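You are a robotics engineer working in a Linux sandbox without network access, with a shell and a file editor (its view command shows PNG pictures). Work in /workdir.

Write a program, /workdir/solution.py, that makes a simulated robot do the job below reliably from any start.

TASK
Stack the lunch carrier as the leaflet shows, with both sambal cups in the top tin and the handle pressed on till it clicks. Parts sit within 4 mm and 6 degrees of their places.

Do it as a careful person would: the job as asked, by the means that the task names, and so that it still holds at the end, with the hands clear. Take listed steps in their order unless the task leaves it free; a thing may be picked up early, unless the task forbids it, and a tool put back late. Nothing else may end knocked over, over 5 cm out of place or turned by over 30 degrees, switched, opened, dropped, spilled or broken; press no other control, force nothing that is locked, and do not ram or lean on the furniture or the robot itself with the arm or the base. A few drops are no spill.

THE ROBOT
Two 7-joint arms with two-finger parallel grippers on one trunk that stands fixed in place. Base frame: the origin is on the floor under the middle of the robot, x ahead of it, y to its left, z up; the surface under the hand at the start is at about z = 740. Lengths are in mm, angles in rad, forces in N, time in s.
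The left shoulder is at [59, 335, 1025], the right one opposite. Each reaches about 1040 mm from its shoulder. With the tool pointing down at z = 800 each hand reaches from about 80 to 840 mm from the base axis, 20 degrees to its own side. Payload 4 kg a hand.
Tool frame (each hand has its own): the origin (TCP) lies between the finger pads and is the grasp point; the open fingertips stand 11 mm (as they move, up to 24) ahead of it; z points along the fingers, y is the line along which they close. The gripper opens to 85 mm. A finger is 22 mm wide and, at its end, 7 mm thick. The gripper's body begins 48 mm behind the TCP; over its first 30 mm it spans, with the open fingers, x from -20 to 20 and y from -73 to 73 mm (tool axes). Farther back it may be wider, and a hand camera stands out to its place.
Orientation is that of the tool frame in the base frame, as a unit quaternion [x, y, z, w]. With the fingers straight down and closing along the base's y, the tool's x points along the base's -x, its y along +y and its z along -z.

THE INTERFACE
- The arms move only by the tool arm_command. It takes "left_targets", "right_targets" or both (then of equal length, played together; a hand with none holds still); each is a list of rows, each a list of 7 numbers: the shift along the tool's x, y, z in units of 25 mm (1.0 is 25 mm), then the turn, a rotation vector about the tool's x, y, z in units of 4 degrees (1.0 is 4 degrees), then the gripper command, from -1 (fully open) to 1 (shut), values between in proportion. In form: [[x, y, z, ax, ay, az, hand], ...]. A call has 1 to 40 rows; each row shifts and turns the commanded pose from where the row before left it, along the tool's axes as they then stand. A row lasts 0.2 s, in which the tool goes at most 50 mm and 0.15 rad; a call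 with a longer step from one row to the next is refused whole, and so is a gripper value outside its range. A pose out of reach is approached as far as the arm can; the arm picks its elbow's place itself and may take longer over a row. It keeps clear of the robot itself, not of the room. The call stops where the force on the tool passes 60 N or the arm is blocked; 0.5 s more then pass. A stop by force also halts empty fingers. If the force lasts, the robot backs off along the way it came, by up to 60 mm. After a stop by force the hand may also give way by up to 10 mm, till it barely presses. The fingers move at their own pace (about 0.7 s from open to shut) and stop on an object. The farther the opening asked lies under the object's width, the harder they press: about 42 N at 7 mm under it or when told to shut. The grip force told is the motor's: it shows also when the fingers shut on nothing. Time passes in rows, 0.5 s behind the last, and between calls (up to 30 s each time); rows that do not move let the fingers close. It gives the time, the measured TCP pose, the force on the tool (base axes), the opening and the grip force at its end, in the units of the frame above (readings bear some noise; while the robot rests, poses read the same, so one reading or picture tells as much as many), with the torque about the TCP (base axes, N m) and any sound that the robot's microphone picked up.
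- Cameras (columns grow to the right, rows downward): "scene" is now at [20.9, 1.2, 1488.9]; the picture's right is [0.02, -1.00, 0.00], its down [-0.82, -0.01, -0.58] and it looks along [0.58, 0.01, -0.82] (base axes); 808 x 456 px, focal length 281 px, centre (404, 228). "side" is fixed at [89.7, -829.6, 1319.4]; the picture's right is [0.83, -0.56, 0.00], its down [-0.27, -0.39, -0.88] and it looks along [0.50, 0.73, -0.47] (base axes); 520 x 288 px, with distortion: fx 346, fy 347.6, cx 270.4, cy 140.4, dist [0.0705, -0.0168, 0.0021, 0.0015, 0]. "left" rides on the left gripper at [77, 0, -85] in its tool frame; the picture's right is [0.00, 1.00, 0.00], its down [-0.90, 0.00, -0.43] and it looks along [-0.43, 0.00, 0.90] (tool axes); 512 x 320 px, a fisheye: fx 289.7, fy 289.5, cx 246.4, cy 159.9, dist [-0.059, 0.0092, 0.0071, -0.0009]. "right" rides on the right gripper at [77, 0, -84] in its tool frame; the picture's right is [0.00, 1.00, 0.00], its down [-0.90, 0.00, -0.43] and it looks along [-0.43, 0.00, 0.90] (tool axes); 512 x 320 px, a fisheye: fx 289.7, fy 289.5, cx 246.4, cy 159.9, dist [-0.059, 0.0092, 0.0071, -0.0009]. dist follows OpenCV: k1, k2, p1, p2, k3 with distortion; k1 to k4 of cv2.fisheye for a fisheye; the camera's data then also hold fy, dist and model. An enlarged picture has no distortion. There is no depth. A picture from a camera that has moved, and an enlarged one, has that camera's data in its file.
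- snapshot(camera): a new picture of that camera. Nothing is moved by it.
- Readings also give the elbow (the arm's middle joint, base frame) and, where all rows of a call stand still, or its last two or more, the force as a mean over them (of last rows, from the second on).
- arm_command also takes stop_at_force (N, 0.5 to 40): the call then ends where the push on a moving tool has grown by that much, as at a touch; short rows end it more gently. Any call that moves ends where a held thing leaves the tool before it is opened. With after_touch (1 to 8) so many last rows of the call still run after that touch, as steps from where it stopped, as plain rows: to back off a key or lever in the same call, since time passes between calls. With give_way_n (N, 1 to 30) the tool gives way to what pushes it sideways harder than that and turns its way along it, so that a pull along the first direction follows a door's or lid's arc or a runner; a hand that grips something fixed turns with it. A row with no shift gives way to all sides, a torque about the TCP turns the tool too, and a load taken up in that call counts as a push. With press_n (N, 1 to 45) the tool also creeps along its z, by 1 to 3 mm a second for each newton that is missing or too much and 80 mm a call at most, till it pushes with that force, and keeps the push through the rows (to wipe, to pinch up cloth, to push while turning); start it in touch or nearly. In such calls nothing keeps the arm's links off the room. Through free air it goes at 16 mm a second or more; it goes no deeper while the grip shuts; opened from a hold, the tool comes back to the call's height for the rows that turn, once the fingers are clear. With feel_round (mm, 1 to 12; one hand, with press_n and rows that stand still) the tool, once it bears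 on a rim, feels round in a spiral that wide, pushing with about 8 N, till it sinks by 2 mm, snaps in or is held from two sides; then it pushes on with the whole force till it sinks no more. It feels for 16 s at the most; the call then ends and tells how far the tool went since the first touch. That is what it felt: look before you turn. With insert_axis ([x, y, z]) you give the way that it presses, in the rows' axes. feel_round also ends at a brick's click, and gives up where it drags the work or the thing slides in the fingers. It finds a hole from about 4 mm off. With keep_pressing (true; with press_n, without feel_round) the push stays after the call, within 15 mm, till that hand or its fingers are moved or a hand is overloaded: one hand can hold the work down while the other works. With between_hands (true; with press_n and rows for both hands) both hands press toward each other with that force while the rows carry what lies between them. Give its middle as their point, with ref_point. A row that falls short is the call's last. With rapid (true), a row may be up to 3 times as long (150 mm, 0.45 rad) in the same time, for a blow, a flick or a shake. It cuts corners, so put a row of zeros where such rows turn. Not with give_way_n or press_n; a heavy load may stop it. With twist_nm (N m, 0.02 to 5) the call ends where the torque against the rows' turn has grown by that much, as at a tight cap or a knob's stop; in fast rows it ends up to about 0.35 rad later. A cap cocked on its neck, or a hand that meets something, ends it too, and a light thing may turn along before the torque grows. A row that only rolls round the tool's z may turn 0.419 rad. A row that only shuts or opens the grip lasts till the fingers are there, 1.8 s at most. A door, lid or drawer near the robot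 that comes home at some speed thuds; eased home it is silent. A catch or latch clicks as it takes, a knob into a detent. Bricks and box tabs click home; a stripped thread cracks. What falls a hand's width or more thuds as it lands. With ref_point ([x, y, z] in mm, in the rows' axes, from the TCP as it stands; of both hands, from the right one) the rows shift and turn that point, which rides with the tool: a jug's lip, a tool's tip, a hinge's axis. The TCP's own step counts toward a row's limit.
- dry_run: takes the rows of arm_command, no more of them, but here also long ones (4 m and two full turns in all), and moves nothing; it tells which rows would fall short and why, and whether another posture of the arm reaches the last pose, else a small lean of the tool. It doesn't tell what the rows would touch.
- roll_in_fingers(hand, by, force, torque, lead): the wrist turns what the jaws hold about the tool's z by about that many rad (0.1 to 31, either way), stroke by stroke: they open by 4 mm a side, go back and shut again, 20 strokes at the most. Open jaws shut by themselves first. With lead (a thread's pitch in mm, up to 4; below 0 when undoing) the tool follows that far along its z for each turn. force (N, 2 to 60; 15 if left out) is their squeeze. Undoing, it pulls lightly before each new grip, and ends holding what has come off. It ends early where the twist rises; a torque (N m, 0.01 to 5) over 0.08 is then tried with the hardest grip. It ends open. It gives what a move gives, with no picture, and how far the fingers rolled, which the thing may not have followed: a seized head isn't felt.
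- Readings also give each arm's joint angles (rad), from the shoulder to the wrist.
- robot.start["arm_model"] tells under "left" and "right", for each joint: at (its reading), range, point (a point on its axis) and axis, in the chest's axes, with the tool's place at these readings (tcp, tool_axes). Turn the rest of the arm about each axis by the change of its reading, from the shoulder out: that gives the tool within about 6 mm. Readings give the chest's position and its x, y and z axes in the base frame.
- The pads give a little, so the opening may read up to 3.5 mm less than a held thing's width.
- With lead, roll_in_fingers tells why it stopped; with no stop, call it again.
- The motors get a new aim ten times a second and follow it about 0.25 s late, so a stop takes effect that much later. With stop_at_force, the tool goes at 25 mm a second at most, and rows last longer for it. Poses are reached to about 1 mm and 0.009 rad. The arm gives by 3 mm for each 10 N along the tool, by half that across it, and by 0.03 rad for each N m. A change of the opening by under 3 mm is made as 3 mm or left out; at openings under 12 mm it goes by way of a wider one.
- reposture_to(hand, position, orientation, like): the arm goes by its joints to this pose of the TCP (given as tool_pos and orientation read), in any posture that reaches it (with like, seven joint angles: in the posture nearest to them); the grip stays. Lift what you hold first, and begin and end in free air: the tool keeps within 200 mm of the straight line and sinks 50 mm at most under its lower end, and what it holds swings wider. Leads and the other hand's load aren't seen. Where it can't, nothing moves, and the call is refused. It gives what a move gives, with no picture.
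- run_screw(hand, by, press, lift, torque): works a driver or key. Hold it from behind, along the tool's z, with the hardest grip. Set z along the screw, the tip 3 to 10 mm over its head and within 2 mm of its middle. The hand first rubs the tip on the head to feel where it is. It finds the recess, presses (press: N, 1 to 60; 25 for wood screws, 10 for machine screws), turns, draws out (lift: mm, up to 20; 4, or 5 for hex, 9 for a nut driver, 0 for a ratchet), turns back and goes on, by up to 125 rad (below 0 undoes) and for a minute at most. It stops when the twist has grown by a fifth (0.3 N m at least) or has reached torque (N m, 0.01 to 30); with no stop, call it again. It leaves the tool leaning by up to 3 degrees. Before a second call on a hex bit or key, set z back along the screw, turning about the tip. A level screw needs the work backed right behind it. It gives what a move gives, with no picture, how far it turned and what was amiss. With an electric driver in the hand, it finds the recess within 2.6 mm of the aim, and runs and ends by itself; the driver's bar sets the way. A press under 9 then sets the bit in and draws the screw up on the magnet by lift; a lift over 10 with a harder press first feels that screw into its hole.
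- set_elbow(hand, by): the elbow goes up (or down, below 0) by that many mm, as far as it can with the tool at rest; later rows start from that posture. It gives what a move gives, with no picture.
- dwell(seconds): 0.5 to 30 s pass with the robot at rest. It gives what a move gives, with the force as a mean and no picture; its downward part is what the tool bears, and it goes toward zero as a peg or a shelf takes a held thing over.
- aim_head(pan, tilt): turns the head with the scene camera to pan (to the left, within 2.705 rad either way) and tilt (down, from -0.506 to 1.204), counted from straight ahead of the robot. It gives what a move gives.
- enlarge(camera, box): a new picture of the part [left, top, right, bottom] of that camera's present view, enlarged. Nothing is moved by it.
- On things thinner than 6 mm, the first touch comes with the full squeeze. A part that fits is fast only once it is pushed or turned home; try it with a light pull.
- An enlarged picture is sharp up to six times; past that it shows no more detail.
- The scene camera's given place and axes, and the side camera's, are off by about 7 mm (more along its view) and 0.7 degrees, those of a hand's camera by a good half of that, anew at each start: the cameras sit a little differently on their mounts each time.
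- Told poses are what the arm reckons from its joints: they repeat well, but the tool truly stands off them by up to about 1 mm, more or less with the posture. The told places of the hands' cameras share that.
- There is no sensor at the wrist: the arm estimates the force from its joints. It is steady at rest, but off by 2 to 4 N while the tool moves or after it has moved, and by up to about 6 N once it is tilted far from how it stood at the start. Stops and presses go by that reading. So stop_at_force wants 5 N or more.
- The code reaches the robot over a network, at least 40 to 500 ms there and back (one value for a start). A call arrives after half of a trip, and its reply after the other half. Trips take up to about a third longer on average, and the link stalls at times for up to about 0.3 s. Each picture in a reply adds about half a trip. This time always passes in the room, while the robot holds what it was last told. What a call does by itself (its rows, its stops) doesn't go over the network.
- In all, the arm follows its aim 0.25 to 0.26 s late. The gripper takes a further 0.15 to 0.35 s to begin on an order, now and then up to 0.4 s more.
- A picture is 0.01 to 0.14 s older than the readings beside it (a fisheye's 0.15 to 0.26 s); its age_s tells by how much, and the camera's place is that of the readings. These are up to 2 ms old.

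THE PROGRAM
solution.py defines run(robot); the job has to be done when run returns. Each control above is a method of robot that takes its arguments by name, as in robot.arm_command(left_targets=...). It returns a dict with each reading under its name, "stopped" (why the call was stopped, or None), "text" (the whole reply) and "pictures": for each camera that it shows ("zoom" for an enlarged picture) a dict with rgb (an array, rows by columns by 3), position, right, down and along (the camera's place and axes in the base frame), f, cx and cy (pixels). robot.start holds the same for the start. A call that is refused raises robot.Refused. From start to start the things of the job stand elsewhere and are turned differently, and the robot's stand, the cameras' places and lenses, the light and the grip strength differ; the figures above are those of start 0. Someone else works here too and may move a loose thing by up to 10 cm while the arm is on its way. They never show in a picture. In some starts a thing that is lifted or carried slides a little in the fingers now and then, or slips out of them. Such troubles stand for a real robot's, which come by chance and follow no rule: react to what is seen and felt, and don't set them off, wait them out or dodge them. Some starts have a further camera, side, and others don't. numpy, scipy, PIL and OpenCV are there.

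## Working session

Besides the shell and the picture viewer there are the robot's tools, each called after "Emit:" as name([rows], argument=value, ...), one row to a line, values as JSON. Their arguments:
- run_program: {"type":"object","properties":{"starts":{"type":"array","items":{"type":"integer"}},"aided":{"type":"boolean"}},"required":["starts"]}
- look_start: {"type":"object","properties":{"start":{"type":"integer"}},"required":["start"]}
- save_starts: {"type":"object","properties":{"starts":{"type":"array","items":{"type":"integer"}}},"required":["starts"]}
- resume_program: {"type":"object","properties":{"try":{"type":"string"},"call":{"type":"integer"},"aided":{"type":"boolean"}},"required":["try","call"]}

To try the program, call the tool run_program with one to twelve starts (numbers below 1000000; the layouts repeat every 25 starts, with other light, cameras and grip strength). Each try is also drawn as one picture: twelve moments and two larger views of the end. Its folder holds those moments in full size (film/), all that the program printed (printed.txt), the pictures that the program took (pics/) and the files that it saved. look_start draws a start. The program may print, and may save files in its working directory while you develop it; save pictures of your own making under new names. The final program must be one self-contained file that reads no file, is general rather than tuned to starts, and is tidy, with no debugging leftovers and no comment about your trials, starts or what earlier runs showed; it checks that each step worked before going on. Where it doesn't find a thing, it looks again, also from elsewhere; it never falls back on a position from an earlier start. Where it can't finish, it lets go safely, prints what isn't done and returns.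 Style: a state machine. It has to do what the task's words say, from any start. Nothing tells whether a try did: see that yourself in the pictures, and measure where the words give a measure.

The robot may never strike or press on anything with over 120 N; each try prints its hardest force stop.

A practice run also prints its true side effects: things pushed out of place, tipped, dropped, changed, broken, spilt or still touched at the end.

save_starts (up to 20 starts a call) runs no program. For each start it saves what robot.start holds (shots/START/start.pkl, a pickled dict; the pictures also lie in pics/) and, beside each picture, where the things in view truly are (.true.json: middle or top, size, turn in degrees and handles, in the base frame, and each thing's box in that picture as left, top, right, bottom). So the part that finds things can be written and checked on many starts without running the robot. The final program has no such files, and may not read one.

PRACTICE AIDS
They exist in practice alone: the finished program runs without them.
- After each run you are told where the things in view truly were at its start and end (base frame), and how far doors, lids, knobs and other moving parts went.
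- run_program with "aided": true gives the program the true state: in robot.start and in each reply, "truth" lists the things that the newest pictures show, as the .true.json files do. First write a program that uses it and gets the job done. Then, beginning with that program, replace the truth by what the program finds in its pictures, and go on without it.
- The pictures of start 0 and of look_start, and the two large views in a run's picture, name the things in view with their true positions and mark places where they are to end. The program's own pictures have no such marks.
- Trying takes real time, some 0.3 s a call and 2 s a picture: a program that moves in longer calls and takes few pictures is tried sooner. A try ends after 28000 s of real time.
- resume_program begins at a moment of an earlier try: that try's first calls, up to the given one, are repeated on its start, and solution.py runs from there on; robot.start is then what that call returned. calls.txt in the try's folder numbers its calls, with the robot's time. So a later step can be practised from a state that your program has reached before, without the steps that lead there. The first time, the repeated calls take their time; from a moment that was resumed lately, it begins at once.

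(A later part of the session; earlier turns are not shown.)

View /workdir/view/a.png

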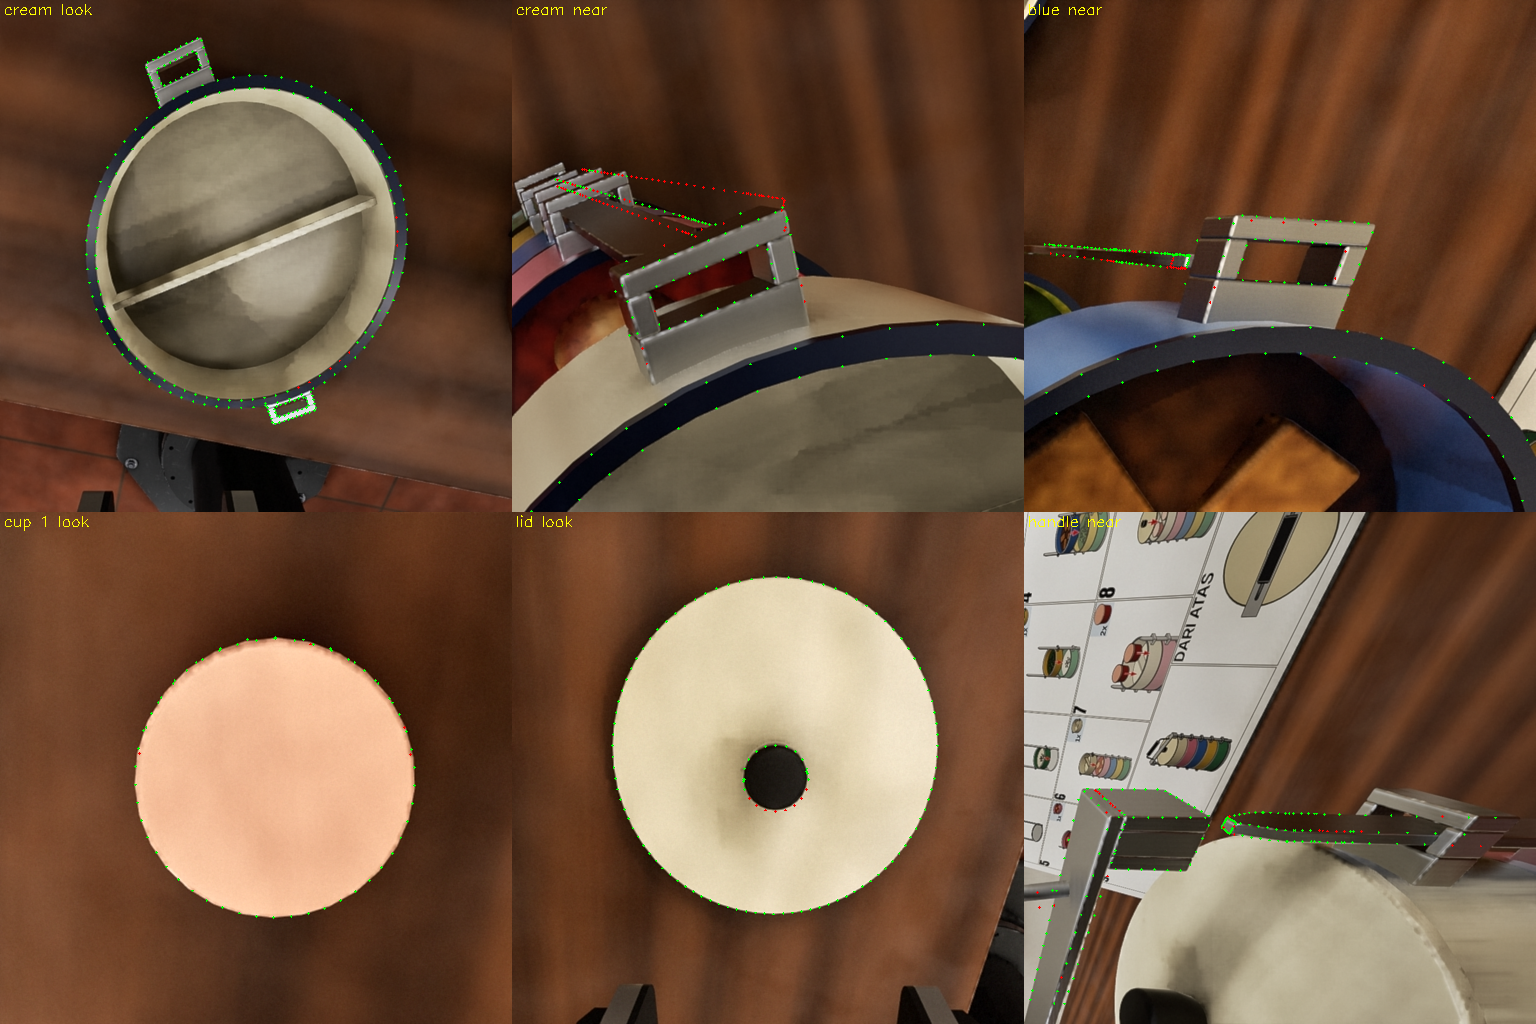

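```bash
cd /workdir; ls dev runs; wc -l dev/*.py
```

```text
dev:
e1.py
e2.py
e3.py
e4.py
e5.py
kin.py
lib0.py
mont.py
p0_head.py
p1_motion.py
p2_vision.py
shots
showlog.py
t1.py
t2.py
t3.py
tplan.py
tv.py
tv1.py
x1.py

runs:
003_start0
004_start0
005_start0
006_start0
007_start0
008_start25
008_start26
008_start27
008_start28
008_start29
008_start30
009_start21
   14 dev/e1.py
   26 dev/e2.py
   20 dev/e3.py
   16 dev/e4.py
   19 dev/e5.py
   37 dev/kin.py
   55 dev/lib0.py
   12 dev/mont.py
  127 dev/p0_head.py
  372 dev/p1_motion.py
  269 dev/p2_vision.py
    8 dev/showlog.py
   21 dev/t1.py
   26 dev/t2.py
   30 dev/t3.py
   51 dev/tplan.py
   31 dev/tv.py
   15 dev/tv1.py
   81 dev/x1.py
 1230 total
```

```bash
cd /workdir; cat dev/p0_head.py; cat dev/p1_motion.py
```

```text
"""Stacks a five-tin lunch carrier: the tins, two sambal cups, the lid and the handle.

Lengths are in mm and angles in degrees, except joint angles. A pose is a 4 x 4 matrix.
A part's own frame has z up and x along the line between its lugs, sockets or uprights.
"""
import itertools
from collections import namedtuple

import cv2
import numpy as np
from scipy.ndimage import map_coordinates, maximum_filter
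from scipy.optimize import least_squares
from scipy.spatial import Delaunay
from scipy.spatial.transform import Rotation

TABLE = 740.0
TINS = ("green", "yellow", "blue", "pink", "cream")
ORDER = TINS + ("cup 1", "cup 2", "lid", "handle")

# The parts. Origins: frame, middle of the foot; tin, middle of the rim; cup, middle of
# the cap; lid, middle of the plate's top; handle, middle of the black grip.
POST_X, POST_TOP, BASE_R, BASE_TOP = 68.0, 247.0, 62.0, 7.0
TIN_R, TIN_INNER, TIN_H, TIN_PITCH, TIN_FLOOR = 60.0, 56.5, 46.0, 42.0, 7.0
FIRST_RIM = 50.0
LUG_TOP, LUG_BOTTOM, LUG_END = -8.0, -16.0, 73.5
CUP_R, CUP_H, CUP_X = 22.0, 27.0, 29.0
LID_R, LID_H, LID_PLATE, KNOB_R, KNOB_H = 61.0, 8.0, 2.0, 11.0, 24.0
GRIP_R, GRIP_HALF, BAR_UNDER, SOCKET_END = 8.0, 35.0, -40.0, -56.0


class Setback(Exception):
    """A step did not work out; the message says what was seen or felt."""


# ---------------------------------------------------------------- geometry

def pose(x=0.0, y=0.0, z=0.0, heading=0.0, lean=0.0, roll=0.0):
    return poses(np.array([[x, y, z, heading, lean, roll]], float))[0]


def poses(vectors):
    result = np.tile(np.eye(4), (len(vectors), 1, 1))
    result[:, :3, :3] = Rotation.from_euler("ZYX", vectors[:, 3:], degrees=True).as_matrix()
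    result[:, :3, 3] = vectors[:, :3]
    return result


def vector(T):
    """The arguments of pose() that give T, with the roll between 0 and 360."""
    angles = Rotation.from_matrix(T[:3, :3]).as_euler("ZYX", degrees=True)
    return np.r_[T[:3, 3], angles[:2], angles[2] % 360]


def apply(T, points):
    return np.asarray(points, float) @ T[:3, :3].T + T[:3, 3]


def inverse(T):
    return np.linalg.inv(T)


def raised(T, dz):
    return pose(z=dz) @ T


def wrap(angle, period=360.0):
    return (angle + period / 2) % period - period / 2


def heading_of(T):
    return np.degrees(np.arctan2(T[1, 0], T[0, 0]))


def tilt_of(T):
    return np.degrees(np.arccos(np.clip(T[2, 2], -1, 1)))


def gap(A, B):
    """Distance and angle between two poses."""
    turn = Rotation.from_matrix(A[:3, :3].T @ B[:3, :3]).magnitude()
    return np.linalg.norm(A[:3, 3] - B[:3, 3]), np.degrees(turn)


def line(A, B, count=None):
    """Poses on the straight way from A to B."""
    if count is None:
        distance, angle = gap(A, B)
        count = 2 + int(max(distance / 35, angle / 10))
    t = np.linspace(0, 1, count)[:, None]
    turn = Rotation.from_matrix(A[:3, :3].T @ B[:3, :3]).as_rotvec()
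    result = np.tile(np.eye(4), (count, 1, 1))
    result[:, :3, :3] = A[:3, :3] @ Rotation.from_rotvec(t * turn).as_matrix()
    result[:, :3, 3] = A[:3, 3] + t * (B[:3, 3] - A[:3, 3])
    return result


def ring(radius, z, count=12):
    a = np.linspace(0, 2 * np.pi, count, endpoint=False)
    return np.c_[radius * np.cos(a), radius * np.sin(a), np.full(count, float(z))]


def corners(xs, ys, zs):
    return np.array(list(itertools.product(xs, ys, zs)), float)


def kind_of(name):
    return "tin" if name in TINS else name.split()[0]


def resting(name, x, y, heading=0.0):
    """The pose of a part that lies on the table."""
    kind = kind_of(name)
    if kind == "handle":
        return pose(x, y, TABLE + GRIP_R, heading, 0, 93)
    return pose(x, y, TABLE + {"frame": 0, "tin": TIN_H, "cup": CUP_H, "lid": LID_H}[kind], heading)


def seat_of(name):
    """A part's place in the finished carrier, in the frame's axes."""
    top = FIRST_RIM + TIN_PITCH * (len(TINS) - 1)
    if name in TINS:
        return pose(z=FIRST_RIM + TIN_PITCH * TINS.index(name))
    if name == "lid":
        return pose(z=top + LID_PLATE)
    if name == "handle":
        return pose(z=POST_TOP - BAR_UNDER)
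    return pose(CUP_X if name == "cup 1" else -CUP_X, 0, top - TIN_H + TIN_FLOOR + CUP_H)


# ---------------------------------------------------------------- arms

class Chain:
    """An arm's kinematics; predicts the joint angles along a path of tool poses."""

    EASY = np.array([[-2.9, 2.9], [-2.1, 2.1], [-2.9, 2.9], [0.33, 2.45],
                     [-2.9, 2.9], [-1.99, 1.99], [-2.97, 2.97]])

    def __init__(self, model, chest):
        self.zero = np.array(model["at"])
        self.points = np.array(model["point"]) + chest
        self.axes = np.array(model["axis"]) / np.linalg.norm(model["axis"], axis=1)[:, None]
        self.cross = np.array([np.cross(np.eye(3), axis) for axis in self.axes])
        self.tcp = np.array(model["tcp"]) + chest
        self.tool = np.array(model["tool_axes"]).T
        self.shoulder = self.points[1]

    def forward(self, joints):
        """The tool's position and axes, and the Jacobian with lengths in units of 300 mm."""
        d = (joints - self.zero)[:, None, None]
        turns = np.eye(3) + np.sin(d) * self.cross + (1 - np.cos(d)) * (self.cross @ self.cross)
        R, shift = np.eye(3), np.zeros(3)
        axes, points = np.empty((7, 3)), np.empty((7, 3))
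        for i in range(7):
            axes[i], points[i] = R @ self.axes[i], R @ self.points[i] + shift
            R = R @ turns[i]
            shift = points[i] - R @ self.points[i]
        tcp = R @ self.tcp + shift
        return tcp, R @ self.tool, np.vstack([np.cross(axes, tcp - points).T / 300, axes.T])

    def follow(self, joints, path):
        """The joints at the path's end and how strained the way is, or None if it can't be gone."""
        allowed = min(0.0, self.margin(joints) - 0.02)
        least = np.inf
        for T in path:
            before = joints
            for _ in range(8):
                tcp, R, J = self.forward(joints)
                E = T[:3, :3] @ R.T
                error = np.r_[(T[:3, 3] - tcp) / 300, (E - E.T)[[2, 0, 1], [1, 2, 0]] / 2]
                if np.abs(error).max() < 3e-3:
                    break
                joints = joints + J.T @ np.linalg.solve(J @ J.T + 1e-3 * np.eye(6), error)
            else:
                return None
            least = min(least, self.margin(joints))
            if least < allowed or np.abs(joints - before).max() > 0.9:
                return None
        return joints, max(0.0, 1 - least / 0.3) ** 2

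    def margin(self, joints):
        return np.minimum(joints - self.EASY[:, 0], self.EASY[:, 1] - joints).min()

    def may_reach(self, T):
        return 260 < np.linalg.norm(T[:3, 3] - 310 * T[:3, 2] - self.shoulder) < 728


class Link:
    """The robot together with its latest readings."""

    def __init__(self, robot):
        self.robot = robot
        self.state = dict(robot.start)

    def call(self, control, **arguments):
        try:
            reply = getattr(self.robot, control)(**arguments)
        except self.robot.Refused as refusal:
            raise Setback(f"{control} was refused: {refusal}") from None
        self.state.update(reply)
        return reply


class Hand:
    """One arm with its gripper and camera."""

    def __init__(self, link, side):
        self.link, self.side = link, side
        self.sign = 1 if side == "left" else -1
        self.chain = Chain(link.state["arm_model"][side], np.array(link.state["chest position"]))
        self.home = pose(340, 500 * self.sign, 1120, -95 * self.sign, 0, 180)
        self.opening = 85.0
        self.mount = np.eye(4)
        self.heard = ""

    def reading(self, name):
        return np.array(self.link.state[f"{self.side}_{name}"], float)

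    @property
    def pose(self):
        T = np.eye(4)
        T[:3, :3] = Rotation.from_quat(self.reading("orientation")).as_matrix()
        T[:3, 3] = self.reading("tool_pos")
        return T

    @property
    def joints(self):
        return self.reading("joint angles")

    @property
    def width(self):
        return float(self.reading("grip_width"))

    def row(self, A, B):
        step = inverse(A) @ B
        turn = Rotation.from_matrix(step[:3, :3]).as_rotvec(degrees=True)
        return [*map(float, step[:3, 3] / 25), *map(float, turn / 4), 1 - 2 * self.opening / 85]

    def rows(self, path, speed):
        """Rows along the path that start and end gently; speed is in mm a row."""
        steps = np.array([gap(A, B) for A, B in zip(path, path[1:])])
        clock = np.r_[0, np.cumsum(np.maximum(steps[:, 0] / speed, steps[:, 1] / 7.5) + 1e-6)]
        count = int(np.ceil(clock[-1])) + (3 if clock[-1] > 1 else 0)
        pace = np.minimum(1, np.minimum(np.arange(count) + 0.7, count - np.arange(count) - 0.3) / 2.5)
        stops = [path[0]]
        for moment in np.cumsum(pace) / pace.sum() * clock[-1]:
            i = min(np.searchsorted(clock, moment, "right") - 1, len(steps) - 1)
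            share = (moment - clock[i]) / (clock[i + 1] - clock[i])
            stops.append(line(path[i], path[i + 1], 101)[int(round(100 * min(share, 1)))])
        return [self.row(A, B) for A, B in zip(stops, stops[1:])]

    def send(self, rows, **options):
        """Plays the rows; returns why they were stopped, or None."""
        for first in range(0, len(rows), 40):
            reply = self.link.call("arm_command", **{f"{self.side}_targets": rows[first:first + 40]}, **options)
            self.heard += reply["text"].lower()
            if reply["stopped"]:
                return reply["stopped"]
        return None

    def travel(self, legs, speed=42.0):
        """Goes along the legs of a route through free air."""
        stopped = self.send([row for leg in legs for row in self.rows(leg, speed)])
        if stopped:
            raise Setback(f"the {self.side} arm was stopped: {stopped}")
        distance, angle = gap(self.pose, legs[-1][-1])
        if distance > 8 or angle > 4:
            raise Setback(f"the {self.side} arm fell short by {distance:.0f} mm and {angle:.0f} degrees")

    def move(self, target, speed=25.0):
        self.travel([line(self.pose, target)], speed)

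    def feel(self, target, force, speed=5.0):
        """Goes straight to the target unless it touches something first; returns whether it did."""
        return bool(self.send(self.rows(line(self.pose, target), speed), stop_at_force=force))

    def grip(self, opening):
        self.opening = float(np.clip(opening, 0, 85))
        self.send([self.row(np.eye(4), np.eye(4))])


# ---------------------------------------------------------------- planning

Grasp = namedtuple("Grasp", "tool opening squeeze width cost")
Plan = namedtuple("Plan", "hand grasp turn end relay cost")

OUTLINES = {
    "tin": np.vstack([ring(TIN_R, -TIN_H, 16), ring(30, -TIN_H, 5), corners((-LUG_END, LUG_END), (0,), (LUG_BOTTOM,))]),
    "cup": ring(CUP_R, -CUP_H, 6),
    "lid": np.vstack([ring(LID_R, -LID_H, 16), ring(30, -LID_H, 5)]),
    "handle": corners(np.linspace(-LUG_END, LUG_END, 7), (-10, 10), (SOCKET_END, -25)),
}
HOVER = {"tin": POST_TOP + 18 - LUG_BOTTOM, "cup": POST_TOP + 14, "lid": POST_TOP + 20,
         "handle": POST_TOP + 12 - SOCKET_END}


def tip_ahead(opening):
    return 24 - 13 * (opening / 85) ** 2


def gripper_outline(opening):
    half = opening / 2
    return np.vstack([
        corners((-11, 11), (-half - 13, -half, half, half + 13), (tip_ahead(opening),)),
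        corners((-18, 18), (-half - 30, half + 30), (tip_ahead(opening) - 45,)),
        corners((-20, 20), (-max(63, half + 31), -30, 0, 30, max(63, half + 31)), (-62,)),
        corners((-56, 68, 100), (-15, 15), (-85,)),
        corners((50, 80), (-46, 0, 46), (-138,)),
        *(ring(45, z, 8) for z in (-110, -170, -220, -270, -320))])


def grasps(name):
    """Ways to hold a part: the tool's pose in the part's frame, and the openings."""
    kind, result = kind_of(name), []
    if kind == "tin":
        around = 68 if name == "cream" else 93
        for side, lean in itertools.product((1, -1), (0, 10, 20, 27)):
            tool = pose(heading=side * around) @ pose(58.2, 0, -11, -side * 90, lean, 180) @ pose(z=-17)
            result.append(Grasp(tool, 26, 0, 3.0, (lean / 25) ** 2))
    elif kind == "cup":
        for lean in (0, 10, -10, 20, -20):
            tool = pose(0, 0, -5, 0, lean, 180) @ pose(z=-14)
            result.append(Grasp(tool, 70, 40, 2 * CUP_R, (lean / 18) ** 2))
    elif kind == "lid":
        for lean in (0, 15, 30):
            tool = pose(0, 0, KNOB_H - 9, 0, lean, 180) @ pose(z=-15)
            result.append(Grasp(tool, 55, 0, 2 * KNOB_R, (lean / 35) ** 2))
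    else:
        for heading, lean in itertools.product((0, 180), (0, 12, -12)):
            tool = pose(roll=-93) @ pose(0, 0, 0, heading, lean, 180) @ pose(z=-17 - abs(lean) / 5)
            result.append(Grasp(tool, 34, 0, 2 * GRIP_R, (lean / 12) ** 2))
    return result


def look_pose(name, part, tool):
    """Where the hand stands, turned as for the grasp, to see the part clear of the fingers."""
    middle = apply(inverse(tool), apply(part, [0, 0, -24 if name == "handle" else 0]))
    want = {"tin": (45, middle[1] / 2, 125), "cup": (30, 0, 85), "lid": (40, 0, 125), "handle": (48, 0, 125)}
    return tool @ pose(*(middle - want[kind_of(name)]))


class World:
    """Where the things are, and routes between them."""

    def __init__(self):
        self.loose = {}
        self.frame = None
        self.stacked = []
        self.leaflet = []
        self.table = None

    def obstacles(self, without=None):
        """Upright cylinders, as rows of x, y, radius and top."""
        stack = max([BASE_TOP] + [seat_of(name)[2, 3] for name in self.stacked if name in TINS])
        shapes = [(self.frame, [(0, 0, 0)], BASE_R, TABLE + stack),
                  (self.frame, [(-POST_X, 0, 0), (POST_X, 0, 0)], 12, TABLE + POST_TOP)]
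        if "lid" in self.stacked:
            shapes.append((self.frame, [(0, 0, 0)], 15, TABLE + POST_TOP))
        if "handle" in self.stacked:
            shapes.append((self.frame, corners((-60, -30, 0, 30, 60), (0,), (0,)), 20, TABLE + POST_TOP + 50))
        for name, T in self.loose.items():
            if name == without:
                continue
            if name in TINS:
                shapes += [(T, [(0, 0, 0)], TIN_R, T[2, 3]), (T, [(-66, 0, 0), (66, 0, 0)], 11, T[2, 3])]
            elif name == "handle":
                shapes.append((T, corners((-55, -20, 20, 55), (0,), (-40, -10)), 20, TABLE + 22))
            elif name == "lid":
                shapes += [(T, [(0, 0, 0)], LID_R, T[2, 3]), (T, [(0, 0, 0)], 14, T[2, 3] + KNOB_H)]
            else:
                shapes.append((T, [(0, 0, 0)], CUP_R, T[2, 3]))
        return np.array([(*p[:2], radius, top) for T, at, radius, top in shapes for p in apply(T, at)]
                        + self.leaflet)

    @staticmethod
    def lift(path, body, obstacles, aside, above):
        """How far each pose has to rise for the body to clear the table and the obstacles."""
        points = body @ path[:, :3, :3].transpose(0, 2, 1) + path[:, None, :3, 3]
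        near = np.linalg.norm(points[:, :, None, :2] - obstacles[:, :2], axis=-1) < obstacles[:, 2] + aside
        floor = np.where(near, obstacles[:, 3], TABLE).max(axis=2)
        return (floor + above - points[..., 2]).max(axis=1)

    def routes(self, start, end, body, obstacles):
        """Routes as lists of legs: straight up, over everything in the way, straight down."""
        a, b = vector(start), vector(end)
        short = wrap(b[3] - a[3])
        across = np.array([a[1] - b[1], b[0] - a[0]])
        across /= max(np.linalg.norm(across), 150.0)
        for bow, turn in itertools.product((0, 110, -110, 220, -220), (short, short - np.copysign(360, short))):
            b[3] = a[3] + turn
            count = 3 + int(max((np.linalg.norm(b[:3] - a[:3]) + abs(bow)) / 22, np.abs(b[3:] - a[3:]).max() / 8))
            t = np.linspace(0, 1, count)[:, None]
            way = a + t * (b - a)
            way[:, :2] += np.sin(np.pi * t) * bow * across
            need = way[:, 2] + np.maximum(0, self.lift(poses(way), body, obstacles, 22, 14))
            need = np.maximum(need, np.r_[need[1:], 0], out=need.copy())
            run = np.r_[0, np.cumsum(np.linalg.norm(np.diff(way[:, :2], axis=0), axis=1))]
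            way[:, 2] = (need - 0.8 * np.maximum(0, np.abs(run - run[:, None]) - 20)).max(axis=1)
            over = poses(way)
            legs = [line(start, over[0]), over, line(over[-1], end)]
            yield [leg for leg in legs if leg is over or gap(leg[0], leg[-1])[0] > 0.01], abs(turn) / 900 + abs(bow) / 700

    def route(self, hand, joints, start, end, body, without=None):
        """The first route that the arm can go: its legs, the joints at its end and its cost."""
        for legs, cost in self.routes(start, end, body, self.obstacles(without)):
            path = np.concatenate(legs)
            if all(hand.chain.may_reach(T) for T in path[2:]):
                gone = hand.chain.follow(joints, path)
                if gone:
                    return legs, gone[0], cost + gone[1]
        return None

    def ends(self, name):
        """The poses in which the part fits the carrier."""
        step = 30 if name == "lid" else 180
        return [self.frame @ seat_of(name) @ pose(heading=h) for h in range(0, 360, step)]

    def hover(self, name, end):
        return raised(end, TABLE + HOVER[kind_of(name)] - end[2, 3])

    def picks(self, hand, name, part):
        """Grasps of the part that touch nothing else, each with the turn of the part it uses."""
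        obstacles = self.obstacles(name)
        turns = {"tin": (0, 180), "handle": (0,)}.get(kind_of(name), range(0, 360, 45))
        for grasp, turn in itertools.product(grasps(name), turns):
            tool = part @ pose(heading=turn) @ grasp.tool
            look = look_pose(name, part, tool)
            if not (hand.chain.may_reach(tool) and hand.chain.may_reach(look)):
                continue
            way = np.concatenate([line(tool, raised(tool, 60)), line(raised(tool, 60), look)])
            body = gripper_outline(grasp.opening)
            for aside, cost in ((22, 0.0), (12, 0.4), (4, 1.5)):
                if self.lift(way, body, obstacles, aside, -3).max() <= 0:
                    yield grasp, turn, cost
                    break

    def carried(self, name, grasp):
        return np.vstack([gripper_outline(grasp.width), apply(inverse(grasp.tool), OUTLINES[kind_of(name)])])

    def plan(self, hands, name, part, ends, relay=False):
        """The cheapest of the first few workable ways to bring the part to one of the ends."""
        options = []
        for hand in hands:
            for grasp, turn, cost in self.picks(hand, name, part):
                pick = part @ pose(heading=turn) @ grasp.tool
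                for end in ends:
                    over = (raised(end, 40) if relay else self.hover(name, end)) @ grasp.tool
                    if hand.chain.may_reach(over) and hand.chain.may_reach(end @ grasp.tool):
                        guess = cost + grasp.cost + awkwardness(hand, pick) + awkwardness(hand, over)
                        options.append((guess, hand, grasp, turn, end, pick, over))
        plans, approaches = [], {}
        for guess, hand, grasp, turn, end, pick, over in sorted(options, key=lambda option: option[0])[:60]:
            key = (hand.side, grasp.tool.tobytes(), turn)
            if key not in approaches:
                approaches[key] = self.approach(hand, name, part, pick, grasp)
            if not approaches[key]:
                continue
            joints, cost = approaches[key]
            carry = self.route(hand, joints, pick, over, self.carried(name, grasp), name)
            down = carry and hand.chain.follow(carry[1], line(raised(over, 8), end @ grasp.tool))
            if down:
                plans.append(Plan(hand, grasp, turn, end, relay, guess + cost + carry[2] + 2 * down[1]))
                if len(plans) == 4:
                    break
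        return min(plans, key=lambda plan: plan.cost, default=None)

    def approach(self, hand, name, part, pick, grasp):
        look = look_pose(name, part, pick)
        way = self.route(hand, hand.joints, hand.pose, look, gripper_outline(grasp.opening))
        down = way and hand.chain.follow(way[1], line(look, pick))
        return down and (down[0], way[2] / 2 + down[1])

    def relay(self, hands, name, part):
        """A plan that sets the part down on a free spot from which it can be stacked."""
        obstacles = self.obstacles(name)
        spots = corners(np.arange(350, 720, 30), np.arange(-360, 361, 30), (0,))[:, :2]
        spots = spots[self.table.find_simplex(spots) >= 0]
        room = (np.linalg.norm(spots[:, None] - obstacles[:, :2], axis=-1) - obstacles[:, 2]).min(axis=1)
        room -= 25 if kind_of(name) == "cup" else 85
        rank = np.linalg.norm(spots - (480, 0), axis=1) - 3 * np.minimum(room, 50)
        tried = []
        for spot in spots[room > 0][np.argsort(rank[room > 0])]:
            if len(tried) == 6:
                break
            if any(np.linalg.norm(spot - other) < 100 for other in tried):
                continue
            tried.append(spot)
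            ends = [resting(name, *spot, heading) for heading in range(0, 360, 45)]
            ends = [end for end in ends if self.plan(hands, name, end, self.ends(name))]
            plan = self.plan(hands, name, part, ends, relay=True)
            if plan:
                return plan
        return None


def awkwardness(hand, tool):
    """Grows toward the end of the arm's reach, and as the camera turns to face the shoulder."""
    arm = tool[:3, 3] - 310 * tool[:3, 2] - hand.chain.shoulder
    facing = abs(wrap(heading_of(tool) - np.degrees(np.arctan2(-arm[1], -arm[0]))))
    return max(0, (np.linalg.norm(arm) - 640) / 70) ** 2 + max(0, 1 - facing / 35) ** 2
```

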